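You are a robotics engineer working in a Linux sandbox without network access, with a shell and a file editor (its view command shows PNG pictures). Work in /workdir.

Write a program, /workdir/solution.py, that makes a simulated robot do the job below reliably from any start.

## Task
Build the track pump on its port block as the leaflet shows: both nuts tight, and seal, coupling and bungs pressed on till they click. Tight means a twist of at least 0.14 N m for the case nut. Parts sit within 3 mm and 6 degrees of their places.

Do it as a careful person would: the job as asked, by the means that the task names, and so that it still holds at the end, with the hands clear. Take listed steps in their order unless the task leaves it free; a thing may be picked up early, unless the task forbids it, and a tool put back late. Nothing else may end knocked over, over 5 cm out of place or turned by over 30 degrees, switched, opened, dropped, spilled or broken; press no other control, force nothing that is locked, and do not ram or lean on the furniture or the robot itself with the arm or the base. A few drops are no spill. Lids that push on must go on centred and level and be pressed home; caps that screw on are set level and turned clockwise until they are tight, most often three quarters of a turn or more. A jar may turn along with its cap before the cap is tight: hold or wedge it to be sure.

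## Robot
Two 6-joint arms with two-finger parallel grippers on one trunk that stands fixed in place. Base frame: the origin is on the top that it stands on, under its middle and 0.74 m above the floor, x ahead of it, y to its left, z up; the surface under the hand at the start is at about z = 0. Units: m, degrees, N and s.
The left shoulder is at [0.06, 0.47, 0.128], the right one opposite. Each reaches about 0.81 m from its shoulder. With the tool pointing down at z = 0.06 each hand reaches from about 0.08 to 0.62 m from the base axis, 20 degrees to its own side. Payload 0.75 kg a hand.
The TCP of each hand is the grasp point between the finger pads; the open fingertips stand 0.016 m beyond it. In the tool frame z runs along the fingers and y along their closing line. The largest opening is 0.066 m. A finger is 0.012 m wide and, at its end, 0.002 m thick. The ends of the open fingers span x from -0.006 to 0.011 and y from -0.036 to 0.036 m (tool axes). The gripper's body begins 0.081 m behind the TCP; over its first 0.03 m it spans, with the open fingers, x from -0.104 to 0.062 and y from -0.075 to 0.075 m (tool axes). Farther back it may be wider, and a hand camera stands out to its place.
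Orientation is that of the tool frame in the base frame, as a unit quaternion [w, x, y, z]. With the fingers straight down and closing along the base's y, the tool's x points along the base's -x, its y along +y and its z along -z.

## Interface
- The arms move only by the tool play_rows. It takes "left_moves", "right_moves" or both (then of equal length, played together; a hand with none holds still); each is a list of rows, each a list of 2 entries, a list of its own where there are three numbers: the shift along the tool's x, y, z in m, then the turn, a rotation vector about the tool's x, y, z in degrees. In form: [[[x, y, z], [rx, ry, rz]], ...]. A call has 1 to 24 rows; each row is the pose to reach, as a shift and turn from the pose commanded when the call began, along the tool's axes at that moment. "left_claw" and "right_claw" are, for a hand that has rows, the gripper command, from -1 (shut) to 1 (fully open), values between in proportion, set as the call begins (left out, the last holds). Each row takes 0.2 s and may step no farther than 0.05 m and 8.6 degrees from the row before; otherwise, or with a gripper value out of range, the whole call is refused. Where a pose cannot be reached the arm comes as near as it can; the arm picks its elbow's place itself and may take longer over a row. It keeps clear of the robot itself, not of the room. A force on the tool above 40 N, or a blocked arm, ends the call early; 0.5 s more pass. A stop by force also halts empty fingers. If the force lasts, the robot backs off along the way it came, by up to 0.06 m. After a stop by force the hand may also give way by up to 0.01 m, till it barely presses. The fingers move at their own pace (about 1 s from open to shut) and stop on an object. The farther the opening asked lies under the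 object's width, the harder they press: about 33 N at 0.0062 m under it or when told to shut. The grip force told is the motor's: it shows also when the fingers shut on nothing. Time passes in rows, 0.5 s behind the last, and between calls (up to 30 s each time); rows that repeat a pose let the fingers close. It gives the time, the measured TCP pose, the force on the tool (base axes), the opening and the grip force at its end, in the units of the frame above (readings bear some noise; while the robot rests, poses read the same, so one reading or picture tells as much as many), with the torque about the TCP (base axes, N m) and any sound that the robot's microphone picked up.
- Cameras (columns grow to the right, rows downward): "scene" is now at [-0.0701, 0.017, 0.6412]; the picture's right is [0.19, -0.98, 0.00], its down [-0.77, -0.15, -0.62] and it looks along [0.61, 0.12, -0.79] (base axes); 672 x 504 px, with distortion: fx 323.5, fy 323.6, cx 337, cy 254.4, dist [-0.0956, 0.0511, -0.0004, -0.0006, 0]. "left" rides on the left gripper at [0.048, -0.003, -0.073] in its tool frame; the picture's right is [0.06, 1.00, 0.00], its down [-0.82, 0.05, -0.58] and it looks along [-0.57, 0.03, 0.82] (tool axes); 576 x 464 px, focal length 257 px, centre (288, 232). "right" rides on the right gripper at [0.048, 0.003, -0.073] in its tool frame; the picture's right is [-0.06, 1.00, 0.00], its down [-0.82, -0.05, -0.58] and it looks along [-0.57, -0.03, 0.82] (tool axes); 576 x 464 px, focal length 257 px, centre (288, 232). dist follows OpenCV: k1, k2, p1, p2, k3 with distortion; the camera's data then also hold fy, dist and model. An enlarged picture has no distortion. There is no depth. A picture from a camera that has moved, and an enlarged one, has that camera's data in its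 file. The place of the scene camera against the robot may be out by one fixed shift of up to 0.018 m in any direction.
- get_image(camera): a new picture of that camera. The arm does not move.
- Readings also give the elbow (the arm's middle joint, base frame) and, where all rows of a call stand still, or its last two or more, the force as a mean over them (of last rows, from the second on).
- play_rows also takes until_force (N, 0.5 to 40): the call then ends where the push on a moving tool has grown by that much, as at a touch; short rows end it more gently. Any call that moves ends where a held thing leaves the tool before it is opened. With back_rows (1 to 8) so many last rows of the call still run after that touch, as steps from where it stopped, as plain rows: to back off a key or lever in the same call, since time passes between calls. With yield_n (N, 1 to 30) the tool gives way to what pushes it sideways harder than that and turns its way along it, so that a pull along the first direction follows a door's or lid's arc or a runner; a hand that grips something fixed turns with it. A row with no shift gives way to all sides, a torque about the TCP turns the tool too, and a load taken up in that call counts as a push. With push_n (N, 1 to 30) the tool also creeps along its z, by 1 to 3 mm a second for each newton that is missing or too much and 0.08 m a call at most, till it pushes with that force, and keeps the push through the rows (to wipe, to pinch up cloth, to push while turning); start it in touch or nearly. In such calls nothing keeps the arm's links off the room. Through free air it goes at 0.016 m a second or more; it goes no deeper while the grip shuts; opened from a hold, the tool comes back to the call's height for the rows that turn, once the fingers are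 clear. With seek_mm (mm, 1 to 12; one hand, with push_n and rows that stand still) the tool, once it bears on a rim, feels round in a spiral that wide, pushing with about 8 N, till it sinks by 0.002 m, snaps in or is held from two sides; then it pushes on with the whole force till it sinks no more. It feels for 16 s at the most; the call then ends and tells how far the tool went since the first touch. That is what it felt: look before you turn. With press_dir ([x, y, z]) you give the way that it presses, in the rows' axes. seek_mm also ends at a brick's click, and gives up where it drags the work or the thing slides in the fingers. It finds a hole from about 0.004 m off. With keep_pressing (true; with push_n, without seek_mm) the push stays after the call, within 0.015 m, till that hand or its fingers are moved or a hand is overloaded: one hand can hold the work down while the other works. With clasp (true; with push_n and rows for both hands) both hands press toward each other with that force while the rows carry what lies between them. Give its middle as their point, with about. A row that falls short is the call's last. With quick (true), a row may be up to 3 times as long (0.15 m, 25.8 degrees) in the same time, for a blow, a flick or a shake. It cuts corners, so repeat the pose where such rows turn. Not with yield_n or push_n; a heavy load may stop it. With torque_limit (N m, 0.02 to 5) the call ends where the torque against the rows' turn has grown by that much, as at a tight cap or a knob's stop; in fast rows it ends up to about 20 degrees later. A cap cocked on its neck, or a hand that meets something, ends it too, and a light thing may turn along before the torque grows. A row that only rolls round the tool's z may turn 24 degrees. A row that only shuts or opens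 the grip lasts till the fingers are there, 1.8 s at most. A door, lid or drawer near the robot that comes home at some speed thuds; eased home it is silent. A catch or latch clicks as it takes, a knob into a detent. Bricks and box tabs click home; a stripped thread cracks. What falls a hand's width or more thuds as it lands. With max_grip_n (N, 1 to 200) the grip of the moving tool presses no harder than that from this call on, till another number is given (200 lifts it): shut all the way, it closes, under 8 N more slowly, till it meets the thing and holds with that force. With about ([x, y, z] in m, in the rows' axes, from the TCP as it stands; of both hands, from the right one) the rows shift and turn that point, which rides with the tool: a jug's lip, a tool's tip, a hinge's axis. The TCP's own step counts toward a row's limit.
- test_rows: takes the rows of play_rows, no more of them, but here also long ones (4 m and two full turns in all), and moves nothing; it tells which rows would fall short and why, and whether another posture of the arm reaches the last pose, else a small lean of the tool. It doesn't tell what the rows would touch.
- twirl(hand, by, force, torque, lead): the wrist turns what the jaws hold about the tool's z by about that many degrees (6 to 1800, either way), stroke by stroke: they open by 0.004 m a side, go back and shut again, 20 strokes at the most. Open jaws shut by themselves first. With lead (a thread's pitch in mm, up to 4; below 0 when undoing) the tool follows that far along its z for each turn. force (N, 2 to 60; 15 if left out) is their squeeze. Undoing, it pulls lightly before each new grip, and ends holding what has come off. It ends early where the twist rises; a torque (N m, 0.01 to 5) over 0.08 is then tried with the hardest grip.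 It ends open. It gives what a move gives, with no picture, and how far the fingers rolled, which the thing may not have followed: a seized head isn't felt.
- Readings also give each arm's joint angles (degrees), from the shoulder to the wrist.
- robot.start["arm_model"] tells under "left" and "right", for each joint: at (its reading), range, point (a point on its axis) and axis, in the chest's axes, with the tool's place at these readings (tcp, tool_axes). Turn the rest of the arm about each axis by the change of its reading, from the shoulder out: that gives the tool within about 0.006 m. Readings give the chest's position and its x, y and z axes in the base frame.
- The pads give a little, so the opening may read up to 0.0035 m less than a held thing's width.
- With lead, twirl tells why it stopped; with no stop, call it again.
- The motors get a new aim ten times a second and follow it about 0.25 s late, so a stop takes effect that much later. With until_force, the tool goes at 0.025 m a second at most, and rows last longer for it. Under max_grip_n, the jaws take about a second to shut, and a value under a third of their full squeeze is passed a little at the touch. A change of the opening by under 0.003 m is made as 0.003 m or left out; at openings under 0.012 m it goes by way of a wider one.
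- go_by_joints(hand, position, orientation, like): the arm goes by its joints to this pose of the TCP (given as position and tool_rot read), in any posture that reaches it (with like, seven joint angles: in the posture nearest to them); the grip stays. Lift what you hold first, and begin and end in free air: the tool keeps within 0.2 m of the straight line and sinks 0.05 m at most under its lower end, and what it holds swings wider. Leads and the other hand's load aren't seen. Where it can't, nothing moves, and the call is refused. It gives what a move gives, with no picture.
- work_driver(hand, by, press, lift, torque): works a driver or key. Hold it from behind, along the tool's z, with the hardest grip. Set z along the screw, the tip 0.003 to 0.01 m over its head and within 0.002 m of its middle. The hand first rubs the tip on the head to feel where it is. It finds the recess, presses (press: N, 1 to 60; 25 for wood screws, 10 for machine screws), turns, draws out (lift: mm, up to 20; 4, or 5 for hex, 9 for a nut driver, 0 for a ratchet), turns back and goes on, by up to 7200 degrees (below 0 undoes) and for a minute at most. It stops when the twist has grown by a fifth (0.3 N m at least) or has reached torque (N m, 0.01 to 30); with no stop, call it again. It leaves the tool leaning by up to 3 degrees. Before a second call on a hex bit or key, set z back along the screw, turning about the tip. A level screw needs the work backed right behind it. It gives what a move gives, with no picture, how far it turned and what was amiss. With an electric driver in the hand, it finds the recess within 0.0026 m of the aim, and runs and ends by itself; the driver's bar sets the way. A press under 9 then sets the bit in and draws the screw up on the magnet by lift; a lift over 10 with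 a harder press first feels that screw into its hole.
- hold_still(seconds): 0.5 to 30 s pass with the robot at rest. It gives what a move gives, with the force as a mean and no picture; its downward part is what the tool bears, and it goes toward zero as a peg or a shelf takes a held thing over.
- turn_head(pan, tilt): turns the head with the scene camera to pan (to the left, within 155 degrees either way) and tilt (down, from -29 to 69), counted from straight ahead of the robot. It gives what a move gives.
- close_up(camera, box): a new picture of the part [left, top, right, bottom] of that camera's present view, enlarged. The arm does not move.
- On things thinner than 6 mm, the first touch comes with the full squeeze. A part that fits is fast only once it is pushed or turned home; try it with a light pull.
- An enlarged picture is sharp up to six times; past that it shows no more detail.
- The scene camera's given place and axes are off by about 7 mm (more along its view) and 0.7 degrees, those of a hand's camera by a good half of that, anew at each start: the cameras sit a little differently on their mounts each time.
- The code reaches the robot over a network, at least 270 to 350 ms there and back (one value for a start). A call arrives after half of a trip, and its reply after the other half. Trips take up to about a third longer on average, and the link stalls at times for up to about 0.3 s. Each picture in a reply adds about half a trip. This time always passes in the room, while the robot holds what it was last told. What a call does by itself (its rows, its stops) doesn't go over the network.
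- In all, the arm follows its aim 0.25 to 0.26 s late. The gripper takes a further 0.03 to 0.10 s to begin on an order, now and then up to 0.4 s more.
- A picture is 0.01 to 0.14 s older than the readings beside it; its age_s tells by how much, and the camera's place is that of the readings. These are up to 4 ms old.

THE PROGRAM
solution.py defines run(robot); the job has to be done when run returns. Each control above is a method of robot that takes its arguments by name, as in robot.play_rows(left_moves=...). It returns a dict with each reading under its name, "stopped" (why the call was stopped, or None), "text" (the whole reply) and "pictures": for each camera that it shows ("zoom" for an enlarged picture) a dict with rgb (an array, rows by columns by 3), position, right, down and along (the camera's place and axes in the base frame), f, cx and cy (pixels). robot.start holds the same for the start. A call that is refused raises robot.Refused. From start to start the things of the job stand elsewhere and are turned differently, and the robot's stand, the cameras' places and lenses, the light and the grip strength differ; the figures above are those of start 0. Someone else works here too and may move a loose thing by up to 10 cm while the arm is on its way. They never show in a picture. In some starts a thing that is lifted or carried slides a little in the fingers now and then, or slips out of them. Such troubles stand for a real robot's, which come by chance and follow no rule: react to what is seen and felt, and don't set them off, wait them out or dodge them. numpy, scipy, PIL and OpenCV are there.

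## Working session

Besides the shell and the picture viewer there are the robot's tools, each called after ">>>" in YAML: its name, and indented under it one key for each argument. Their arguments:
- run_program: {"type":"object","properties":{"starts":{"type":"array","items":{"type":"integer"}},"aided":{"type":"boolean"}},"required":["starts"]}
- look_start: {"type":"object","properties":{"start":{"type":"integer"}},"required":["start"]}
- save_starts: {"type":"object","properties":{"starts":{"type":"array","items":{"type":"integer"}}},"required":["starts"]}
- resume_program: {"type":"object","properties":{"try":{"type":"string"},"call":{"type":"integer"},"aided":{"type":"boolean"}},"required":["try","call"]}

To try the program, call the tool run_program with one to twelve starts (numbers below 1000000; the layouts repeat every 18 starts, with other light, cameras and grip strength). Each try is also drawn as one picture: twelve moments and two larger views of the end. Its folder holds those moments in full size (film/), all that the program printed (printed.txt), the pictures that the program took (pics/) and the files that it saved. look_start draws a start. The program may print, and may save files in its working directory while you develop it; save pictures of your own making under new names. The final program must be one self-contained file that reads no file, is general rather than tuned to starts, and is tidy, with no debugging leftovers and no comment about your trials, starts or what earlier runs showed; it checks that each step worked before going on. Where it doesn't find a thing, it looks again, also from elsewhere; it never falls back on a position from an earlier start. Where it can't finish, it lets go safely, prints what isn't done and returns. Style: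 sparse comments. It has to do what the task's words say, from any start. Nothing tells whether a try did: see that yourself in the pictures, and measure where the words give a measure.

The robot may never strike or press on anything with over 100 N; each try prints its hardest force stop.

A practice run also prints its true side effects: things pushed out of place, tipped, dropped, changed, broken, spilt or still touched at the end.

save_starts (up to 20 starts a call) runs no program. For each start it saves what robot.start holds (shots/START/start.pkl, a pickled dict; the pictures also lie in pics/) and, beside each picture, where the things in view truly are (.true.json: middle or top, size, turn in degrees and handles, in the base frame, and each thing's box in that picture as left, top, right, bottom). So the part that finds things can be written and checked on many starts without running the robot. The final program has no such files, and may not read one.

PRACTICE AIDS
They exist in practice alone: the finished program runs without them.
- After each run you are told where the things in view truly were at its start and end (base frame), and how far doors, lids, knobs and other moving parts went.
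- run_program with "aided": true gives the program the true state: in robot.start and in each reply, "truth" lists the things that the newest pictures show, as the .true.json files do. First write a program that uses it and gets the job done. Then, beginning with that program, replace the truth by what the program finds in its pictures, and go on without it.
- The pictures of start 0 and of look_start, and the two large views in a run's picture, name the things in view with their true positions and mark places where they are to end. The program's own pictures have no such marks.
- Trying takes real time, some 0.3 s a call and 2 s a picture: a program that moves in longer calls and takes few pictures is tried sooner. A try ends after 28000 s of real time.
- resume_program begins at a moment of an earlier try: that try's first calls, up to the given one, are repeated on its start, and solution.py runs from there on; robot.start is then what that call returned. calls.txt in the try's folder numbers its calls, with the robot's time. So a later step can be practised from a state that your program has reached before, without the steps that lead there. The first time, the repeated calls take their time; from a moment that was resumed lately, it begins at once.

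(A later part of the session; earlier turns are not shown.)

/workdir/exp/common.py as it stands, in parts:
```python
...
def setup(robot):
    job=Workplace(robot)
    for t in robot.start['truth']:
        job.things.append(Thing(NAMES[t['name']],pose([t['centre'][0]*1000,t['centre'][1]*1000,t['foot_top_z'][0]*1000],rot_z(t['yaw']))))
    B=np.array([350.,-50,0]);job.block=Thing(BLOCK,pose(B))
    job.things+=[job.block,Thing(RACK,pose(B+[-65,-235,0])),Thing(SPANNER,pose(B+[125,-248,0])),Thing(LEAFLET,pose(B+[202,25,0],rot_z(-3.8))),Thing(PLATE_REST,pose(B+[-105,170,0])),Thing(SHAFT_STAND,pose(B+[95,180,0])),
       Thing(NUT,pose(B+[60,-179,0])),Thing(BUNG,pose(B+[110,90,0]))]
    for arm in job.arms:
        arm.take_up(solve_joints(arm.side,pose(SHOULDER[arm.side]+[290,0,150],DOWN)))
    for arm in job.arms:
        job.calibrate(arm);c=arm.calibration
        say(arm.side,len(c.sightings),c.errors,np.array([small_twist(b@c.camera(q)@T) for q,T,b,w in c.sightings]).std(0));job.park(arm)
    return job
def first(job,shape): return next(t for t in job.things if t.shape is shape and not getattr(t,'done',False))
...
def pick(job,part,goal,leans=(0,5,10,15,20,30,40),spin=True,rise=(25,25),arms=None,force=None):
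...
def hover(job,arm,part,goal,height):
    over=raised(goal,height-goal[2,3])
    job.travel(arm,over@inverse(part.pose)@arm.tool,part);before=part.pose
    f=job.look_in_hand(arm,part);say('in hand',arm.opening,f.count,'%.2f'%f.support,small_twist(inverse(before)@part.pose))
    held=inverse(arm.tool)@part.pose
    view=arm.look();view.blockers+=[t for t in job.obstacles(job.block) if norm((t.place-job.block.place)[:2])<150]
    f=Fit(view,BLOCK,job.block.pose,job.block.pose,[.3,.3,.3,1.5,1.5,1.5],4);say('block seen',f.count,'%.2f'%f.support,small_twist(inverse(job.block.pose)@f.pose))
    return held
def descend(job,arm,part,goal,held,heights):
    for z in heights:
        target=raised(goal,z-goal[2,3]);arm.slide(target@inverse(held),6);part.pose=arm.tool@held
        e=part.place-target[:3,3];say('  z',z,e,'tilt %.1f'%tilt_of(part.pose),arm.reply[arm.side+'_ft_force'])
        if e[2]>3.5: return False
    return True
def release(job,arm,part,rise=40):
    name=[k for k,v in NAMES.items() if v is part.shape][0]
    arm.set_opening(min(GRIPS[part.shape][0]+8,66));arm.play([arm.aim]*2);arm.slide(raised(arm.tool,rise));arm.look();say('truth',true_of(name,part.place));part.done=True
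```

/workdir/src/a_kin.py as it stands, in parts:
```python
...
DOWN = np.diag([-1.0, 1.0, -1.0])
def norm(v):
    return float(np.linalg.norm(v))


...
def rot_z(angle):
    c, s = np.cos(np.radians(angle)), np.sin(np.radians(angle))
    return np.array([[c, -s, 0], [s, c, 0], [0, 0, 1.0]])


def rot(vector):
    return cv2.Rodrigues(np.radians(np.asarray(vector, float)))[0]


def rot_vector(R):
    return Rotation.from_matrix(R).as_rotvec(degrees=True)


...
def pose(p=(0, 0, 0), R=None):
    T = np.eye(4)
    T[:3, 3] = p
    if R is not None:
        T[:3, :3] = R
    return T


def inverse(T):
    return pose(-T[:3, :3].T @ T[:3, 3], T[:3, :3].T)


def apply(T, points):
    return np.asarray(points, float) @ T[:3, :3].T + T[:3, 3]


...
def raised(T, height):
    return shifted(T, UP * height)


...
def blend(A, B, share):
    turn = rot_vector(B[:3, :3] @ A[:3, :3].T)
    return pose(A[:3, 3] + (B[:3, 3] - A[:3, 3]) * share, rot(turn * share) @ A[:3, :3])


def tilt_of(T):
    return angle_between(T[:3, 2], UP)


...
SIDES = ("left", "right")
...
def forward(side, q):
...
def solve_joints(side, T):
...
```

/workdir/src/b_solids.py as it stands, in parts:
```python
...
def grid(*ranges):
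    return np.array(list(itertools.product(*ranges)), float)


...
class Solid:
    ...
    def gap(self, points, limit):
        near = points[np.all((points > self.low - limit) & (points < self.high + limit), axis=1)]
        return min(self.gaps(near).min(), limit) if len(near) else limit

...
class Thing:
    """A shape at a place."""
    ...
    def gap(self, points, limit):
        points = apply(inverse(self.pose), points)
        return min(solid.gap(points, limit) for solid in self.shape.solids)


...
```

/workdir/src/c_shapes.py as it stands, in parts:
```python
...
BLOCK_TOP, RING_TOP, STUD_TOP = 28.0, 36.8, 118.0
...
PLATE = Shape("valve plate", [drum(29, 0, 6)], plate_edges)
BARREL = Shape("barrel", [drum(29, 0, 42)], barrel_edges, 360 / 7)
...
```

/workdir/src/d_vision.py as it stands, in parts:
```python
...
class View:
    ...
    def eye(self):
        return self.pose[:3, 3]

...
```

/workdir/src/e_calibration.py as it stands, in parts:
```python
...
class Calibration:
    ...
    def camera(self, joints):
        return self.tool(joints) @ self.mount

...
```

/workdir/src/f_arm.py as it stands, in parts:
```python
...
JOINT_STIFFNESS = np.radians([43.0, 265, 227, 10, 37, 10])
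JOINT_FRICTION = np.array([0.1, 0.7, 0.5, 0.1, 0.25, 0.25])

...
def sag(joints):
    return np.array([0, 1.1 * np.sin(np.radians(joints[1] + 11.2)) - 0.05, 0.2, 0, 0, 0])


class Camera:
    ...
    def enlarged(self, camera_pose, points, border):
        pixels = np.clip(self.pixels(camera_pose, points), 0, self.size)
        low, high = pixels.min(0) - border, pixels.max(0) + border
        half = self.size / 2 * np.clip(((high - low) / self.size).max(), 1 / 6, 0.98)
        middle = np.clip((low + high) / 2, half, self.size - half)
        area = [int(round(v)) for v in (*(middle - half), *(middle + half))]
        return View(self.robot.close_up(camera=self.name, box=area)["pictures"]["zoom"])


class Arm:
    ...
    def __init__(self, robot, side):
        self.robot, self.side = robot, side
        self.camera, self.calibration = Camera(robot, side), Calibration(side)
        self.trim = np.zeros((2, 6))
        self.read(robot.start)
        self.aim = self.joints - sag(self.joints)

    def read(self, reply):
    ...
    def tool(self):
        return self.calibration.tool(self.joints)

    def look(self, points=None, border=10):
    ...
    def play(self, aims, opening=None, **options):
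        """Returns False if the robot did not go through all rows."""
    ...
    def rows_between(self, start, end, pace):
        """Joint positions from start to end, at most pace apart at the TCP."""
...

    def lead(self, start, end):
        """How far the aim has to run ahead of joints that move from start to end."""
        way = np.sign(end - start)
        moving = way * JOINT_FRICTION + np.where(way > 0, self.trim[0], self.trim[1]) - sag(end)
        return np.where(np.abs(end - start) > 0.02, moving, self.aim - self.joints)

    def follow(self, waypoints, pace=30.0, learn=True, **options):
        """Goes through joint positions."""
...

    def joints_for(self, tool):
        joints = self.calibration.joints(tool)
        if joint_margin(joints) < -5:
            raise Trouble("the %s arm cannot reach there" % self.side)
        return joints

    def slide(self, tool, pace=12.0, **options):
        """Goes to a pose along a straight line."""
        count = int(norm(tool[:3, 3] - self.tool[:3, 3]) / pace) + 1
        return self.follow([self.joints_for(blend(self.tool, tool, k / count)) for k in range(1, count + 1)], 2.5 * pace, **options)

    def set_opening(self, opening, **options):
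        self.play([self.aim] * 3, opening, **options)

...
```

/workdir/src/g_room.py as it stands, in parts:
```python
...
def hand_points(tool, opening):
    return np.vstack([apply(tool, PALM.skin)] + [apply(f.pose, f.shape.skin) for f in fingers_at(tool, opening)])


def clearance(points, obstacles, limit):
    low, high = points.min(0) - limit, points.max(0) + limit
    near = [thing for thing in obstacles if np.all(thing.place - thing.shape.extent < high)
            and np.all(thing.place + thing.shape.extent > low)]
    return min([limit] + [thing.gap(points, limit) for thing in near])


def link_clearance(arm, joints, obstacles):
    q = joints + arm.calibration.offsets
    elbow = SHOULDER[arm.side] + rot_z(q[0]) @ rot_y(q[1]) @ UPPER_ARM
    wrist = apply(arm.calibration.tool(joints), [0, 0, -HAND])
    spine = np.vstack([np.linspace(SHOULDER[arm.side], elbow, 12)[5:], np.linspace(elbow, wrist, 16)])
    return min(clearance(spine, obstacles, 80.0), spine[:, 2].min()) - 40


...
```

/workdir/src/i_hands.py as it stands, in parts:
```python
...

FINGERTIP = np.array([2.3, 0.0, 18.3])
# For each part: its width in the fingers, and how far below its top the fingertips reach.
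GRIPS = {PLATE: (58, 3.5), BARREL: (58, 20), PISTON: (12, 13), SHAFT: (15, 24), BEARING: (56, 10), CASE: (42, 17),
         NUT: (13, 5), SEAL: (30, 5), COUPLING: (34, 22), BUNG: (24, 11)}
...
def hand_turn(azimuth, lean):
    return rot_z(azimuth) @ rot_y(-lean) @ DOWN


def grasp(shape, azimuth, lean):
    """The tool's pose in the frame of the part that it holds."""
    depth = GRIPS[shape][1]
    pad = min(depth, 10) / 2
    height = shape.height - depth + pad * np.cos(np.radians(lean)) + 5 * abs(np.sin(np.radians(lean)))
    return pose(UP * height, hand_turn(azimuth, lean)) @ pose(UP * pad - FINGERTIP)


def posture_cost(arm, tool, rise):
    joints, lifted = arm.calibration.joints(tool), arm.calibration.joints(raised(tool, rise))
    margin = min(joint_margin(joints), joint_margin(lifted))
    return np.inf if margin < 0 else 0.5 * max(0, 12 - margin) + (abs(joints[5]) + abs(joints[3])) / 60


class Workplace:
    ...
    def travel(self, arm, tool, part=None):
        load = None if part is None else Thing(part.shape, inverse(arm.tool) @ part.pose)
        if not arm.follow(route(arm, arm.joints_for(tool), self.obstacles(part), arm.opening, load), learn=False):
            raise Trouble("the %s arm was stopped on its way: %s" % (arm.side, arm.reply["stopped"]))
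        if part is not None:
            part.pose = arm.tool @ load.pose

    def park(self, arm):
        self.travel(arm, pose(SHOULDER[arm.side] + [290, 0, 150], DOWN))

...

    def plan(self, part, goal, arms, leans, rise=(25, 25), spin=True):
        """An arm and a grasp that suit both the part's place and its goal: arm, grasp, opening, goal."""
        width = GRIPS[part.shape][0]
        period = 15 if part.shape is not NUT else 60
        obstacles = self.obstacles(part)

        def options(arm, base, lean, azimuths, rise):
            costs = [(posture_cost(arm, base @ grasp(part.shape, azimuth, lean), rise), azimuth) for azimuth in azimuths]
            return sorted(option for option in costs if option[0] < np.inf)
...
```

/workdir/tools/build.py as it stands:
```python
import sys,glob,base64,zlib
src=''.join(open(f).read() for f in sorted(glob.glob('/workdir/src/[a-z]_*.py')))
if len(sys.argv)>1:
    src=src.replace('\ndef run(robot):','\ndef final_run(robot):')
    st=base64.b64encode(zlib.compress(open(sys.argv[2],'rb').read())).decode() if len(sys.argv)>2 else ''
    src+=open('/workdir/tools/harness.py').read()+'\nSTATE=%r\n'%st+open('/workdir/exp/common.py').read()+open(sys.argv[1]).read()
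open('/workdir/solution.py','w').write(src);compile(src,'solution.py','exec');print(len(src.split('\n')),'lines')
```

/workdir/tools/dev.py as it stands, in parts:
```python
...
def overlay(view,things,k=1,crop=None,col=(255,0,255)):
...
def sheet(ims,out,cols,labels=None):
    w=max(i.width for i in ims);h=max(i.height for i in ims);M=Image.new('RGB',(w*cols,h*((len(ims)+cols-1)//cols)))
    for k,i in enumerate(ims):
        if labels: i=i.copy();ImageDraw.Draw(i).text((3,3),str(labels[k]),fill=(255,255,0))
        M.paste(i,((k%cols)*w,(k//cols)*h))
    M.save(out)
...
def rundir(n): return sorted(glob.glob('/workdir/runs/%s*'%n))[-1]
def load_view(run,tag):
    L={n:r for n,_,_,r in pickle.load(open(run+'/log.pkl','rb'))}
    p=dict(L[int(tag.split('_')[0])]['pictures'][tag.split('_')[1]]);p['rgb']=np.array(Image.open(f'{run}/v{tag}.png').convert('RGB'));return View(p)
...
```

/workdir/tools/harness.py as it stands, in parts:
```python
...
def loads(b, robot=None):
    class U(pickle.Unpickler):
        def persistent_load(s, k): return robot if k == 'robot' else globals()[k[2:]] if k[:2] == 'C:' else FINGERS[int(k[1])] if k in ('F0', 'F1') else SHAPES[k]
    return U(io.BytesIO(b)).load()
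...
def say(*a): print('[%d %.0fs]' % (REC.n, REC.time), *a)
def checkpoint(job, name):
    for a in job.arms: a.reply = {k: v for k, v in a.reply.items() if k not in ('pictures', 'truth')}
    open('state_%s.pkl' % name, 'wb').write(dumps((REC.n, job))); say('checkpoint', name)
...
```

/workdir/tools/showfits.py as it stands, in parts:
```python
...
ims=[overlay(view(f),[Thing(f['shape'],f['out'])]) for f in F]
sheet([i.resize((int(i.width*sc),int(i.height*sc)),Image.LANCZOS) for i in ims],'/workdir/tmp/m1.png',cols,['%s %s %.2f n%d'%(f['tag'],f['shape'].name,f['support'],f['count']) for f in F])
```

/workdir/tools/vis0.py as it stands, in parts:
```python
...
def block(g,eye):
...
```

>>> resume_program:
  try: "008_start1"
  call: 40

```text
start 1: the program ran to its end; ended at 217 s after 80 calls; force stops 0; side effects: none; picture: runs/010_start1/film.png
truly, at the start (base frame, m): valve plate middle [0.245, 0.12, 0.019], turned -90.0 degrees; cylinder barrel middle [0.342, 0.18, 0.021], turned 72.0 degrees; pump piston middle [0.295, -0.381, 0.026], turned 73.0 degrees; pump piston middle [0.413, -0.482, 0.021], turned -113.0 degrees; pump piston middle [0.369, -0.387, 0.021], turned -140.0 degrees; pump piston middle [0.227, -0.101, 0.021], turned 167.0 degrees; pump piston middle [0.197, -0.119, 0.021], turned 90.0 degrees; pump piston middle [0.407, -0.262, 0.021], turned 154.0 degrees; pump piston middle [0.394, -0.35, 0.021], turned -12.0 degrees; pump shaft middle [0.445, 0.13, 0.077], turned -90.0 degrees; thrust bearing middle [0.151, 0.171, 0.006], turned -171.0 degrees; pump case middle [0.203, 0.339, 0.051], turned -5.0 degrees; shaft seal middle [0.218, -0.01, 0.006], turned -24.0 degrees; drive coupling middle [0.423, -0.423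, 0.015], turned 84.0 degrees; case nut middle [0.155, -0.217, 0.003], turned 72.0 degrees; port bung middle [0.223, 0.048, 0.012], turned -161.0 degrees
truly, at the end (base frame, m): valve plate middle [0.245, 0.12, 0.019], turned -90.0 degrees; cylinder barrel middle [0.342, 0.18, 0.021], turned 70.0 degrees; pump piston middle [0.295, -0.381, 0.026], turned 73.0 degrees; pump piston middle [0.413, -0.482, 0.021], turned -113.0 degrees; pump piston middle [0.369, -0.387, 0.021], turned -140.0 degrees; pump piston middle [0.227, -0.101, 0.021], turned 167.0 degrees; pump piston middle [0.197, -0.119, 0.021], turned 90.0 degrees; pump piston middle [0.407, -0.262, 0.021], turned 154.0 degrees; pump piston middle [0.394, -0.35, 0.021], turned -12.0 degrees; pump shaft middle [0.445, 0.13, 0.077], turned -90.0 degrees; thrust bearing middle [0.151, 0.171, 0.006], turned -170.0 degrees; pump case middle [0.203, 0.339, 0.051], turned -5.0 degrees; shaft seal middle [0.218, -0.01, 0.006], turned -24.0 degrees; drive coupling middle [0.423, -0.423, 0.015], turned 84.0 degrees; case nut middle [0.155, -0.217, 0.003], turned 72.0 degrees; port bung middle [0.223, 0.048, 0.012], turned -161.0 degrees
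[42 92s] 0.8495575221238938 [150.58 170.44  -0.3 ]
[45 98s] depth 3.0 after 2.3 w 49.9 0.1
[49 104s] depth 1.5 after -0.4 w 49.9 0.0
[53 110s] depth 2.1 after 0.7 w 49.9 0.1
[56 116s] depth 3.7 after 4.6 w 55.0 32.7
[59 122s] depth 4.1 after 2.2 w 49.9 0.1
[63 129s] depth 5.4 after 5.4 w 55.0 31.9
[66 134s] depth 6.1 after 6.2 w 55.0 32.4
[70 142s] depth 8.8 after 8.9 w 55.0 32.6
[74 148s] depth 11.1 after 11.3 w 55.199999999999996 32.9
[76 151s] table 2 1.93 [0.8, 0.5, -5.0]
[77 152s] table 0 1.61 [-1.3, 4.4, 1.9]
[78 153s] table -2 -2.08 [0.3, -1.5, 3.8]
[79 154s] table -4 -3.49 [0.8, -0.8, 8.6]
[80 155s] table -6 -3.49 [-0.6, -1.4, 14.7]
[81 156s] table -9 -3.49 [-3.1, 2.7, 22.6]
[82 157s] table -12 -3.50 [-3.6, 6.2, 32.7]
[84 159s] 0.8454545454545455 [150.29 170.52  -0.2 ]
[86 163s] 0.890625 [340.92 180.36   0.02]
[89 168s] depth 1.7 after 2.0 w 49.9 0.1
[93 174s] depth 1.7 after 1.5 w 49.9 0.0
[96 179s] depth 2.9 after 4.0 w 49.9 0.1
[98 184s] depth 4.1 after 4.1 w 49.9 0.1
[102 190s] depth 4.9 after 5.4 w 57.4 32.0
[106 196s] depth 11.1 after 11.0 w 57.4 32.6
[110 202s] depth 14.9 after 15.4 w 57.4 32.7
[113 207s] depth 20.4 after 20.9 w 57.4 32.4
[117 213s] depth 32.1 after 31.9 w 57.4 32.6
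[120 216s] 0.921875 [341.09 180.33   0.01]
```

```bash
cd /workdir; cat > tmp/t11.py <<'EOF'
exec(open('/workdir/tools/dev.py').read())
run=rundir('010');L=pickle.load(open(run+'/log.pkl','rb'))
n,job=loads(open(rundir('008')+'/state_cal.pkl','rb').read());a=job.arms[0];T=forward('left',a.aim)
for n,name,kw,r in L[:34]:
    if name!='play_rows':continue
    s,w=kw['left_moves'][-1];T=T@pose(np.array(s)*1000,rot(w));aim=solve_joints('left',T);q0=a.joints;a.read(r)
    print(n,len(kw['left_moves']),kw.get('left_claw','') and 'c','aim',aim[[0,1,2,4]],'q-aim',(a.joints-aim),'dq',(a.joints-q0)[[0,1,2,4]],'z %.1f'%a.tool[2,3],r['left_joint angles'][1:4:2])
EOF
python3 tmp/t11.py
```

```text
41 16  aim [-72.94   2.52 123.82  54.17] q-aim [ 0.27 -0.04 -0.04 -0.17  0.51  0.15] dq [-72.49  14.35  29.81 -43.89] z 46.7 [2.5, 123.8]
43 2  aim [-73.01   5.05 125.3   50.09] q-aim [ 0.04  0.3  -0.32  0.09  0.47 -0.22] dq [-0.31  2.87  1.19 -4.12] z 25.9 [5.3, 125.0]
44 1  aim [-72.81   3.65 125.32  49.96] q-aim [-0.06  1.4  -0.16  0.08  0.35  0.19] dq [ 0.11 -0.31  0.17 -0.25] z 26.9 [5.1, 125.2]
45 6 c aim [-72.81   3.65 125.32  49.96] q-aim [0.08 1.07 0.1  0.01 0.09 0.22] dq [ 0.14 -0.32  0.27 -0.26] z 27.6 [4.7, 125.4]
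46 4 c aim [-72.81   3.65 125.32  49.96] q-aim [0.02 1.05 0.13 0.21 0.05 0.02] dq [-0.06 -0.02  0.03 -0.04] z 27.6 [4.7, 125.4]
47 1  aim [-72.97   4.94 124.37  50.39] q-aim [ 0.21  0.11  0.75  0.16 -0.15 -0.15] dq [ 0.03  0.35 -0.33  0.23] z 27.0 [5.1, 125.1]
48 1  aim [-73.06   3.54 124.34  49.78] q-aim [ 0.27  1.41  0.55 -0.08  0.51  0.45] dq [-0.03 -0.1  -0.23  0.05] z 28.5 [4.9, 124.9]
49 6 c aim [-73.06   3.54 124.34  49.78] q-aim [ 0.25  1.1   0.5  -0.12  0.3   0.37] dq [-0.02 -0.31 -0.05 -0.21] z 30.4 [4.6, 124.8]
50 4 c aim [-73.06   3.54 124.34  49.78] q-aim [ 0.27  1.03  0.5  -0.16  0.21  0.41] dq [ 0.02 -0.07  0.   -0.09] z 30.8 [4.6, 124.8]
51 1  aim [-73.13   4.87 125.45  49.49] q-aim [ 0.22  0.1  -0.1   0.    0.29  0.26] dq [-0.12  0.41  0.51 -0.22] z 26.5 [5.0, 125.3]
52 1  aim [-73.13   3.54 124.51  50.13] q-aim [ 0.29  1.25  0.74 -0.13 -0.14  0.44] dq [ 0.07 -0.19 -0.1   0.22] z 27.9 [4.8, 125.2]
53 6 c aim [-73.13   3.54 124.51  50.13] q-aim [ 0.27  1.1   0.59 -0.17 -0.    0.44] dq [-0.02 -0.15 -0.14  0.13] z 29.3 [4.7, 125.0]
54 4 c aim [-73.13   3.54 124.51  50.13] q-aim [ 0.23  1.15  0.45 -0.05  0.15  0.32] dq [-0.04  0.05 -0.14  0.16] z 29.6 [4.7, 125.0]
55 1  aim [-73.13   4.94 125.39  49.39] q-aim [ 0.25  0.23 -0.25 -0.09  0.5   0.52] dq [ 0.02  0.47  0.17 -0.39] z 26.3 [5.2, 125.1]
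56 6 c aim [-73.13   4.94 125.39  49.39] q-aim [ 0.2   0.2   0.01  0.08  0.08 -0.04] dq [-0.05 -0.02  0.26 -0.42] z 25.4 [5.2, 125.3]
57 4 c aim [-73.13   4.94 125.39  49.39] q-aim [ 0.22  0.23 -0.   -0.01  0.16  0.03] dq [ 0.02  0.03 -0.01  0.08] z 25.3 [5.2, 125.4]
58 1  aim [-73.12   3.84 124.58  49.38] q-aim [ 0.26  1.33  0.65 -0.06  0.16  0.44] dq [ 0.05  0.01 -0.16 -0.01] z 25.9 [5.2, 125.2]
59 6 c aim [-73.12   3.84 124.58  49.38] q-aim [ 0.4   1.13  0.45 -0.26  0.17  0.87] dq [ 0.14 -0.2  -0.2   0.02] z 27.8 [5.0, 125.0]
60 4 c aim [-73.12   3.84 124.58  49.38] q-aim [ 0.4   1.11  0.35 -0.26  0.29  0.55] dq [ 0.   -0.02 -0.1   0.12] z 28.3 [4.9, 124.9]
61 1  aim [-73.13   5.1  125.56  48.9 ] q-aim [ 0.39  0.21 -0.3  -0.1   0.47  0.53] dq [-0.01  0.36  0.33 -0.31] z 25.0 [5.3, 125.3]
62 1  aim [-73.23   3.94 125.6   48.88] q-aim [ 0.18  1.33 -0.19 -0.05  0.27  0.14] dq [-0.31 -0.04  0.15 -0.21] z 24.6 [5.3, 125.4]
63 6 c aim [-73.23   3.94 125.6   48.88] q-aim [ 0.23  1.21 -0.04 -0.08  0.07  0.13] dq [ 0.05 -0.11  0.15 -0.2 ] z 24.6 [5.1, 125.6]
64 4 c aim [-73.23   3.94 125.6   48.88] q-aim [ 0.06  1.15  0.03  0.13  0.04 -0.18] dq [-0.17 -0.06  0.06 -0.03] z 24.7 [5.1, 125.6]
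65 1  aim [-72.83   5.2  124.74  49.3 ] q-aim [-0.08  0.24  0.61  0.08 -0.09 -0.04] dq [ 0.26  0.35 -0.28  0.28] z 23.9 [5.4, 125.4]
66 6 c aim [-72.83   5.2  124.74  49.3 ] q-aim [-0.08  0.33  0.52  0.12  0.08  0.1 ] dq [ 0.    0.09 -0.1   0.17] z 23.8 [5.6, 125.2]
67 4 c aim [-72.83   5.2  124.74  49.3 ] q-aim [ 0.01  0.38  0.43 -0.09  0.15  0.41] dq [ 0.08  0.05 -0.09  0.07] z 23.9 [5.6, 125.2]
68 1  aim [-73.14   5.44 125.75  48.4 ] q-aim [ 0.04  0.18 -0.21  0.1   0.35 -0.13] dq [-0.28  0.03  0.38 -0.7 ] z 22.2 [5.6, 125.6]
69 1  aim [-72.83   5.47 125.74  48.39] q-aim [-0.27  0.19  0.    0.34  0.18 -0.31] dq [ 0.01  0.04  0.2  -0.17] z 21.2 [5.6, 125.7]
70 6 c aim [-72.83   5.47 125.74  48.39] q-aim [-0.07  0.19  0.03  0.21  0.09 -0.11] dq [ 0.21  0.    0.03 -0.09] z 21.1 [5.7, 125.8]
71 4 c aim [-72.83   5.47 125.74  48.39] q-aim [ 0.07  0.17  0.11 -0.05 -0.1   0.28] dq [ 0.13 -0.02  0.08 -0.19] z 20.9 [5.7, 125.8]
72 1  aim [-73.03   5.74 125.02  48.46] q-aim [0.22 0.2  0.53 0.03 0.15 0.13] dq [-0.04  0.3  -0.3   0.31] z 20.4 [5.9, 125.6]
73 1  aim [-73.09   5.74 125.87  47.99] q-aim [ 0.24  0.23  0.02 -0.11  0.18  0.23] dq [-0.04  0.03  0.34 -0.44] z 18.9 [6.0, 125.9]
74 6 c aim [-73.09   5.74 125.87  47.99] q-aim [ 0.25  0.28 -0.   -0.2   0.24  0.21] dq [ 0.01  0.05 -0.03  0.07] z 18.7 [6.0, 125.9]
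```

```bash
cd /workdir; cat > exp/e3.py <<'EOF'
def experiment(robot,job):
    arm=job.arms[1];B=job.block.pose
    base=pose(B[:3,3]+[-60,-40,150],hand_turn(50,0));job.travel(arm,base);q0=arm.joints_for(base)
    up=arm.joints_for(raised(base,8));dn=arm.joints_for(raised(base,-8));p=lambda:arm.tool[:3,3]-base[:3,3]
    R=rot_z(50).T
    arm.play([q0]*3);out=[]
    for k in range(10): arm.play([q0]);out.append(R@p())
    say('1-row holds',np.array(out).T)
    out=[]
    for k in range(8): arm.play([q0]*8);out.append(R@p())
    say('8-row holds',np.array(out).T)
    out=[]
    for k in range(3): arm.read(robot.hold_still(seconds=1));out.append(R@p())
    say('still',np.array(out).T)
    for name,pre in(('down',up),('up',dn)):
        for hold in(0,4):
            out=[];o2=[];qq=[]
            for k in range(7):
                arm.play([pre,pre,pre,(pre+q0)/2]+[q0]*(1+hold));out.append(R@p());qq.append(arm.joints-q0);arm.read(robot.hold_still(seconds=0.5));o2.append(R@p())
            say(name,hold,np.mean(out,0),np.std(out,0),'later',np.mean(np.array(o2)-out,0),np.std(np.array(o2)-out,0),np.mean(qq,0),np.std(qq,0))
EOF
python3 tools/build.py exp/e3.py runs/008_start1/state_cal.pkl
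```

```text
1122 lines
```

>>> resume_program:
  try: "008_start1"
  call: 40

```text
start 1: the program ran to its end; ended at 229 s after 79 calls; force stops 0; side effects: none; picture: runs/011_start1/film.png
truly, at the start (base frame, m): valve plate middle [0.245, 0.12, 0.019], turned -90.0 degrees; cylinder barrel middle [0.342, 0.18, 0.021], turned 72.0 degrees; pump piston middle [0.295, -0.381, 0.026], turned 73.0 degrees; pump piston middle [0.413, -0.482, 0.021], turned -113.0 degrees; pump piston middle [0.369, -0.387, 0.021], turned -140.0 degrees; pump piston middle [0.227, -0.101, 0.021], turned 167.0 degrees; pump piston middle [0.197, -0.119, 0.021], turned 90.0 degrees; pump piston middle [0.407, -0.262, 0.021], turned 154.0 degrees; pump piston middle [0.394, -0.35, 0.021], turned -12.0 degrees; pump shaft middle [0.445, 0.13, 0.077], turned -90.0 degrees; thrust bearing middle [0.151, 0.171, 0.006], turned -171.0 degrees; pump case middle [0.203, 0.339, 0.051], turned -5.0 degrees; shaft seal middle [0.218, -0.01, 0.006], turned -24.0 degrees; drive coupling middle [0.423, -0.423, 0.015], turned 84.0 degrees; case nut middle [0.155, -0.217, 0.003], turned 72.0 degrees; port bung middle [0.223, 0.048, 0.012], turned -161.0 degrees
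truly, at the end (base frame, m): valve plate middle [0.245, 0.12, 0.019], turned -90.0 degrees; cylinder barrel middle [0.342, 0.18, 0.021], turned 72.0 degrees; pump piston middle [0.295, -0.381, 0.026], turned 73.0 degrees; pump piston middle [0.413, -0.482, 0.021], turned -113.0 degrees; pump piston middle [0.369, -0.387, 0.021], turned -140.0 degrees; pump piston middle [0.227, -0.101, 0.021], turned 167.0 degrees; pump piston middle [0.197, -0.119, 0.021], turned 90.0 degrees; pump piston middle [0.407, -0.262, 0.021], turned 154.0 degrees; pump piston middle [0.394, -0.35, 0.021], turned -12.0 degrees; pump shaft middle [0.445, 0.13, 0.077], turned -90.0 degrees; thrust bearing middle [0.151, 0.171, 0.006], turned -171.0 degrees; pump case middle [0.203, 0.339, 0.051], turned -5.0 degrees; shaft seal middle [0.218, -0.01, 0.006], turned -24.0 degrees; drive coupling middle [0.423, -0.423, 0.015], turned 84.0 degrees; case nut middle [0.155, -0.217, 0.003], turned 72.0 degrees; port bung middle [0.223, 0.048, 0.012], turned -161.0 degrees
[52 104s] 1-row holds [[-0.66 -0.67 -0.81 -0.81 -0.89 -1.02 -1.1  -1.1  -1.24 -1.24]
 [ 0.14  0.14  0.15  0.15  0.09  0.11  0.04  0.04  0.06  0.06]
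 [-4.66 -4.76 -4.86 -4.96 -5.06 -4.96 -5.06 -5.16 -5.26 -5.26]]
[60 124s] 8-row holds [[-1.32 -1.03 -1.11 -1.11 -1.25 -1.25 -1.41 -1.41]
 [-0.    0.11  0.05  0.05  0.06  0.06 -0.07 -0.07]
 [-5.48 -5.78 -5.98 -6.08 -6.19 -6.29 -6.29 -6.29]]
[63 129s] still [[-1.48 -1.48 -1.48]
 [-0.14 -0.14 -0.14]
 [-6.39 -6.39 -6.49]]
[77 151s] down 0 [-0.86  0.01 -5.78] [0.22 0.08 0.45] later [-0.06 -0.05 -0.32] [0.08 0.09 0.12] [ 0.04  0.75 -0.   -0.06  0.32  0.1 ] [0.02 0.03 0.09 0.04 0.08 0.05]
[91 179s] down 4 [-0.71  0.02 -5.42] [0.36 0.08 0.56] later [-0.11 -0.03 -0.23] [0.03 0.04 0.07] [ 0.06  0.72 -0.03 -0.1   0.3   0.18] [0.02 0.02 0.12 0.05 0.06 0.03]
[105 201s] up 0 [ -3.24  -0.47 -10.45] [0.51 0.11 0.8 ] later [0.09 0.   0.31] [0.06 0.03 0.06] [ 0.03  0.77  0.87 -0.07 -0.08  0.14] [0.02 0.04 0.18 0.03 0.09 0.02]
[119 229s] up 4 [-2.66 -0.48 -9.83] [0.59 0.1  0.81] later [0.21 0.02 0.21] [0.06 0.05 0.1 ] [ 0.02  0.81  0.7  -0.09 -0.03  0.14] [0.03 0.06 0.2  0.04 0.1  0.03]
```

```bash
cd /workdir; python3 - <<'EOF'
s=open('/workdir/src/f_arm.py').read()
a=s.index('    def lead(');b=s.index('    def joints_for')
s=s[:a]+'''    def follow(self, waypoints, pace=30.0, hold=0, free=True, **options):
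        """Goes through joint positions, the aim leading by what friction and weight are known to take."""
        aims, last, lead, way = [self.aim], self.joints, self.aim - self.joints, self.way
        creeping = np.abs(waypoints[-1] - self.joints) < 0.8
        for joints in waypoints:
            turned = (np.abs(joints - last) > 0.08) & ~(creeping & (np.sign(joints - last) == way))
            way = np.where(turned, np.sign(joints - last), way)
            lead = np.where(turned, np.where(way > 0, *self.leads) - sag(joints), lead)
            last = np.where(np.abs(joints - last) > 0.08, joints, last)
            aims += self.rows_between(aims[-1], joints + lead, pace)
        done = self.play(aims[1:] + aims[-1:] * hold, **options)
        self.way = way * done
        if done and free:
            self.leads += 0.3 * (self.aim - self.joints + sag(self.joints) - self.leads) * [way > 0, way < 0] * ~creeping
        return done

'''+s[b:]
s=s.replace("self.trim = np.zeros((2, 6))","self.leads, self.way = np.array([JOINT_FRICTION, -JOINT_FRICTION]), np.zeros(6)")
s=s.replace("[0.1, 0.7, 0.5, 0.1, 0.25, 0.25]","[0.05, 0.55, 0.35, 0.1, 0.2, 0.2]")
s=s.replace("def slide(self, tool, pace=12.0, **options):","def slide(self, tool, pace=12.0, hold=1, **options):").replace('''        return self.follow([self.joints_for(blend(self.tool, tool, k / count)) for k in range(1, count + 1)], 2.5 * pace, **options)''','''        waypoints = [self.joints_for(blend(self.tool, tool, k / count)) for k in range(1, count + 1)]
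        return self.follow(waypoints, 2.5 * pace, hold, **options)''')
open('/workdir/src/f_arm.py','w').write(s)
s=open('/workdir/src/i_hands.py').read()
s=s.replace(", learn=False","").replace("FINGERTIP = np.array([2.3, 0.0, 18.3])","FINGERTIP = np.array([2.3, 0.0, 16.0])").replace("PLATE: (58, 3.5)","PLATE: (58, 4)").replace("BEARING: (56, 10)","BEARING: (56, 9)").replace("PISTON: (12, 13)","PISTON: (12, 12)").replace("SHAFT: (15, 24)","SHAFT: (15, 20)").replace("CASE: (42, 17)","CASE: (42, 16)")
s=s.replace('''    def plan(self''','''    def feel_fingertips(self, arm):
        """Touches the block once, to learn how far the fingertips reach beyond the camera."""
        spot = apply(self.block.pose, [-56, 0, BLOCK_TOP])
        tools = [pose(spot, hand_turn(azimuth, lean)) @ pose(-FINGERTIP) for lean in range(0, 40, 5) for azimuth in range(0, 360, 15)]
        costs = [posture_cost(arm, tool, 15) + tilt_of(tool @ pose(R=DOWN)) for tool in tools]
        tool = next(tools[k] for k in np.argsort(costs) if clearance(hand_points(raised(tools[k], 10), 12), self.things, 8) > 6)
        arm.set_opening(12)
        self.travel(arm, raised(tool, 12))
        heights = []
        for depth in (4, 7, 10, 13):
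            arm.slide(raised(tool, -depth), 4, free=False)
            heights.append(apply(arm.tool, [FINGERTIP + [way * 5, 0, 0] for way in (1, -1)])[:, 2].min() - spot[2])
            if len(heights) > 1 and heights[-2] - heights[-1] < 0.3:
                break
        arm.slide(raised(tool, 15))
        return heights

    def plan(self''')
open('/workdir/src/i_hands.py','w').write(s)
s=open('/workdir/exp/common.py').read()
s=s.replace(".std(0));job.park(arm)",""".std(0),arm.leads)
        say('touch',np.array(job.feel_fingertips(arm)));job.park(arm)
        for w in(66,40,14):
            arm.play([arm.aim]*5,w);arm.look(apply(arm.tool,grid([-15,15],[-w/2-8,w/2+8],[-15,20])))
        arm.set_opening(66)""").replace("arm.slide(target@inverse(held),6)","arm.slide(target@inverse(held),6,free=False)")
open('/workdir/exp/common.py','w').write(s)
EOF
cat > exp/e1.py <<'EOF'
def experiment(robot,job):
    job=setup(robot);checkpoint(job,'cal');B=job.block.pose
    for shape,seat,entry,heights in((PLATE,28,36.8,[41,38.5,36,34,32]),(BARREL,34,36.8,[42,39,36,33,30])):
        part=first(job,shape);goal=raised(B,seat)
        arm,goal=pick(job,part,goal);held=hover(job,arm,part,goal,entry+10)
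        descend(job,arm,part,goal,held,heights);release(job,arm,part);part.pose=goal;checkpoint(job,shape.name.split()[-1])
EOF
python3 tools/build.py exp/e1.py
```

```text
1128 lines
```

>>> run_program:
  starts: [1]
  aided: true

```text
start 1: the program ran to its end; ended at 154 s after 75 calls; force stops 0; side effects: tp plate is still touched; picture: runs/012_start1/film.png
truly, at the start (base frame, m): valve plate middle [0.245, 0.12, 0.019], turned -90.0 degrees; cylinder barrel middle [0.342, 0.18, 0.021], turned 72.0 degrees; pump piston middle [0.295, -0.381, 0.026], turned 73.0 degrees; pump piston middle [0.413, -0.482, 0.021], turned -113.0 degrees; pump piston middle [0.369, -0.387, 0.021], turned -140.0 degrees; pump piston middle [0.227, -0.101, 0.021], turned 167.0 degrees; pump piston middle [0.197, -0.119, 0.021], turned 90.0 degrees; pump piston middle [0.407, -0.262, 0.021], turned 154.0 degrees; pump piston middle [0.394, -0.35, 0.021], turned -12.0 degrees; pump shaft middle [0.445, 0.13, 0.077], turned -90.0 degrees; thrust bearing middle [0.151, 0.171, 0.006], turned -171.0 degrees; pump case middle [0.203, 0.339, 0.051], turned -5.0 degrees; shaft seal middle [0.218, -0.01, 0.006], turned -24.0 degrees; drive coupling middle [0.423, -0.423, 0.015], turned 84.0 degrees; case nut middle [0.155, -0.217, 0.003], turned 72.0 degrees; port bung middle [0.223, 0.048, 0.012], turned -161.0 degrees
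truly, at the end (base frame, m): valve plate middle [0.245, 0.118, 0.044], turned -90.0 degrees; cylinder barrel middle [0.342, 0.18, 0.021], turned 72.0 degrees; pump piston middle [0.295, -0.381, 0.026], turned 73.0 degrees; pump piston middle [0.413, -0.482, 0.021], turned -113.0 degrees; pump piston middle [0.369, -0.387, 0.021], turned -140.0 degrees; pump piston middle [0.227, -0.101, 0.021], turned 167.0 degrees; pump piston middle [0.197, -0.119, 0.021], turned 90.0 degrees; pump piston middle [0.407, -0.262, 0.021], turned 154.0 degrees; pump piston middle [0.394, -0.35, 0.021], turned -12.0 degrees; pump shaft middle [0.445, 0.13, 0.077], turned -90.0 degrees; thrust bearing middle [0.151, 0.171, 0.006], turned -171.0 degrees; pump case middle [0.203, 0.339, 0.051], turned -5.0 degrees; shaft seal middle [0.218, -0.01, 0.006], turned -24.0 degrees; drive coupling middle [0.423, -0.423, 0.015], turned 84.0 degrees; case nut middle [0.155, -0.217, 0.003], turned 72.0 degrees; port bung middle [0.223, 0.048, 0.012], turned -161.0 degrees
[20 41s] left 9 [-0.    0.29 -0.13  0.03 -0.14 -4.15 -0.33 -0.42 -0.4   1.47  0.84  0.43 -1.    0.29] [0.07 0.1  0.03 0.08 0.17 0.22] [[ 0.09  0.53  0.08  0.26  0.39  0.15]
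 [-0.07 -1.06 -1.12 -0.33 -0.18 -0.2 ]]
[25 51s] touch [0.41 0.4 ]
[52 107s] right 9 [-0.42  0.15  0.28 -0.64 -2.06 -1.91 -0.09  0.   -0.03 -1.17  5.15  0.68 -9.59  3.83] [0.13 0.1  0.1  0.24 0.19 0.32] [[ 0.11  0.38  0.26  0.36  0.22  0.22]
 [-0.11 -1.09 -0.75 -0.42 -0.32 -0.19]]
[57 118s] touch [1.57 1.56]
[66 136s] checkpoint cal
[66 136s] plan valve plate ('left', 5, 75, 300, np.float64(29.9), 0.0) 66.0 2.2s
[69 144s] located 171 0.91 [-0.17  0.04 -0.   -0.31 -1.02 -0.02]
[72 148s] at grasp [ 0.32 -1.79 12.07] [ 0.01 -0.49 -0.04] [ 0.01 -0.49 -0.04  0.16  0.08 -0.01]
[73 151s] shut 56.800000000000004 33.0 [-0.14 -0.43 -0.44  0.01 -0.13 -0.13]
[75 153s] in hand 56.800000000000004 162 0.97 [ 0.03  0.03 -0.    0.38  0.18  0.06] tilt 0.5 [244.1  118.27  40.37] [(array([245., 118.]), array([41., 47.]), -90.0, 0)]
Traceback (most recent call last):
  File "solution.py", line 1063, in run
    experiment(REC, job)
    ~~~~~~~~~~^^^^^^^^^^
  File "solution.py", line 1126, in experiment
    arm,goal=pick(job,part,goal);held=hover(job,arm,part,goal,entry+10)
                                      ~~~~~^^^^^^^^^^^^^^^^^^^^^^^^^^^^
  File "solution.py", line 1107, in hover
    job.travel(arm,over@inverse(part.pose)@arm.tool,part);before=part.pose
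    ~~~~~~~~~~^^^^^^^^^^^^^^^^^^^^^^^^^^^^^^^^^^^^^^^^^^^
  File "solution.py", line 887, in travel
    if not arm.follow(route(arm, arm.joints_for(tool), self.obstacles(part), arm.opening, load)):
                      ~~~~~^^^^^^^^^^^^^^^^^^^^^^^^^^^^^^^^^^^^^^^^^^^^^^^^^^^^^^^^^^^^^^^^^^^^
  File "solution.py", line 841, in route
    raise Trouble("no free way for the %s arm" % arm.side)
<run_path>.Trouble: no free way for the left arm
```

```bash
cd /workdir; cat > tmp/t12.py <<'EOF'
exec(open('/workdir/tools/dev.py').read())
run=rundir('012');n,job=loads(open(run+'/state_cal.pkl','rb').read());L=pickle.load(open(run+'/log.pkl','rb'))
arm=job.arms[0];B=job.block.pose
for az in range(255,345,15):
    tool=raised(B,28)@grasp(PLATE,az,5);P=hand_points(tool,62)
    print(az,posture_cost(arm,tool,25),[(t.shape.name,round(t.gap(P,15),1)) for t in job.things if t.gap(P,15)<15],link_clearance(arm,arm.calibration.joints(tool),job.things))
ims=[];w=66
for n,name,kw,r in L:
    if name=='close_up' and n<67:
        side=kw['camera'];a=job.arms[SIDES.index(side)];v=load_view(run,'%03d_zoom'%n);v.pose=a.calibration.mount
        if w>30: continue
        pts=np.vstack([np.linspace([-2.7,way*(w/2+.2),18.3],q,12) for way in(1,-1) for q in([7.3,way*(w/2+.2),18.3],[-9,way*(w/2+1.5),0])]+[np.linspace([7.3,way*(w/2+1.5),18.3],[13,way*(w/2+11.5),0],12) for way in(1,-1)])
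        ims.append(overlay(v,[pts]).point(lambda p:(p/255)**0.6*255))
    elif name=='play_rows':
        for s in SIDES:
            if s+'_claw' in kw: w=r[s+'_width']*1000
sheet(ims,'tmp/m1.png',2)
EOF
python3 tmp/t12.py
```

```text
255 3.9825032081127514 [('port block', np.float64(-2.7))] 27.90627445961293
270 1.9077159022717591 [('port block', np.float64(-2.1))] 26.742636904896827
285 0.9884534947772261 [('port block', np.float64(-2.3))] 26.0662995826644
300 0.5638784248108539 [('port block', np.float64(-0.3))] 25.8814350383129
315 0.9124186318342153 [('port block', np.float64(-0.3))] 26.189441244584813
330 1.9394881429503719 [('port block', np.float64(-3.5))] 26.983689233624446
```

View /workdir/tmp/m1.png

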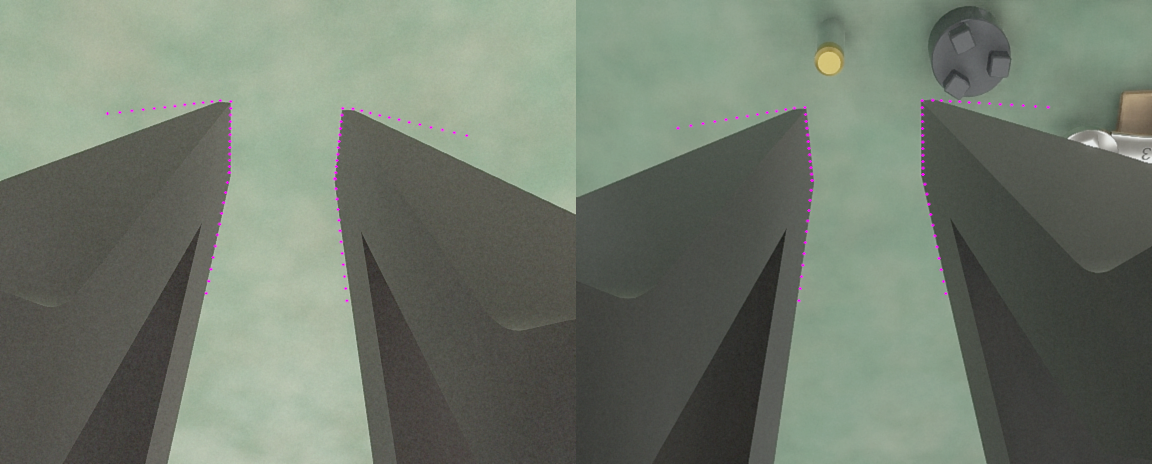

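```bash
cd /workdir; cat >> tools/dev.py <<'EOF'
class Fake:
    """Kinematics only."""
    Refused=RuntimeError
    def __init__(s,start): s.start=start;s.T={};s.w={k:0.066 for k in SIDES};s.t=0;s.trace=[]
    def bind(s,job):
        job.robot=s
        for a in job.arms: a.robot=a.camera.robot=s;s.T[a.side]=forward(a.side,a.aim);s.w[a.side]=a.opening/1000
    def reply(s):
        r=dict(stopped=None,text='',time=s.t)
        for k,T in s.T.items():
            q=solve_joints(k,T);T=forward(k,q+sag(q));x=Rotation.from_matrix(T[:3,:3]).as_quat()
            r.update({k+'_position':T[:3,3]/1000,k+'_tool_rot':[x[3],*x[:3]],k+'_width':s.w[k],k+'_gripper_force':30,k+'_ft_force':[0,0,0]})
        return r
    def play_rows(s,**kw):
        for k in SIDES:
            if k+'_moves' in kw:
                T0=s.T[k];prev=np.eye(4);assert 1<=len(kw[k+'_moves'])<=24
                for sh,w in kw[k+'_moves']:
                    D=pose(np.array(sh)*1000,rot(w));E=inverse(prev)@D;prev=D
                    assert norm(E[:3,3])<50 and norm(rot_vector(E[:3,:3]))<8.6,'row too long';s.T[k]=T0@D;s.t+=0.2;s.trace.append((k,s.T[k]))
            if k+'_claw' in kw: s.w[k]=(kw[k+'_claw']+1)*0.033
        s.t+=0.9;return s.reply()
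EOF
cat > tmp/t12.py <<'EOF'
exec(open('/workdir/tools/dev.py').read())
run=rundir('012');n,job=loads(open(run+'/state_cal.pkl','rb').read());L=pickle.load(open(run+'/log.pkl','rb'))
v=load_view(run,'066_zoom');v.pose=job.arms[1].calibration.mount
a,b=[v.pose[:3,:3]@np.r_[(np.array(u)-v.centre)/v.focal,1] for u in((219,107),(0,196))];nn=np.cross(a,b)
for y,z in((8.5,18.3),(18.5,0),(30,-20)): print(y,z,v.eye[0]-(nn[1]*(-y-v.eye[1])+nn[2]*(z-v.eye[2]))/nn[0])
arm=job.arms[0];B=job.block.pose
arm.read([r for n,_,_,r in L if n==74][0]);part=[t for t in job.things if t.shape is PLATE][0];part.pose=pose([244.1,118.27,40.37])
goal=raised(B,46.8)@grasp(PLATE,300,5);load=Thing(PLATE,inverse(arm.tool)@part.pose)
for T in(arm.tool,goal,raised(goal,30),raised(goal,60)):
    P=np.vstack([hand_points(T,57),apply(T@load.pose,PLATE.skin)]);print([(t.shape.name,round(t.gap(P,25),1)) for t in job.things if t.gap(P,25)<25],link_clearance(arm,arm.calibration.joints(T),job.things),arm.calibration.joints(T))
EOF
python3 tmp/t12.py
```

```text
Traceback (most recent call last):
  File "/workdir/tmp/t12.py", line 3, in <module>
    v=load_view(run,'066_zoom');v.pose=job.arms[1].calibration.mount
  File "<string>", line 28, in load_view
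KeyError: 'zoom'
```

```bash
cd /workdir; sed -i "s/'066_zoom'/'065_zoom'/" tmp/t12.py; ls runs/012_start1/v*zoom* | tr '\n' ' '; python3 tmp/t12.py
```

```text
runs/012_start1/v029_zoom.png runs/012_start1/v031_zoom.png runs/012_start1/v033_zoom.png runs/012_start1/v061_zoom.png runs/012_start1/v063_zoom.png runs/012_start1/v065_zoom.png runs/012_start1/v069_zoom.png runs/012_start1/v075_zoom.png 8.5 18.3 7.328804731677671
18.5 0 10.270895326878922
30 -20 13.287448404261124
[('valve plate', np.float64(-0.1)), ('plate rest', np.float64(23.6))] 40.0 [-63.92  13.06 106.48   4.1   57.47 -46.91]
[('port block', np.float64(11.3))] 25.99431320781015 [-60.8   54.82  32.43   0.04  87.72   3.34]
[('port block', np.float64(12.7))] 28.17644263418522 [-60.8   57.18  22.07   0.04  95.73   3.35]Traceback (most recent call last):
  File "/workdir/tmp/t12.py", line 10, in <module>
    P=np.vstack([hand_points(T,57),apply(T@load.pose,PLATE.skin)]);print([(t.shape.name,round(t.gap(P,25),1)) for t in job.things if t.gap(P,25)<25],link_clearance(arm,arm.calibration.joints(T),job.things),arm.calibration.joints(T))
                                                                                                                                                     ~~~~~~~~~~~~~~^^^^^^^^^^^^^^^^^^^^^^^^^^^^^^^^^^^^^^^^^^
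  File "/workdir/src/g_room.py", line 21, in link_clearance
    q = joints + arm.calibration.offsets
        ~~~~~~~^~~~~~~~~~~~~~~~~~~~~~~~~
TypeError: unsupported operand type(s) for +: 'NoneType' and 'float'
```

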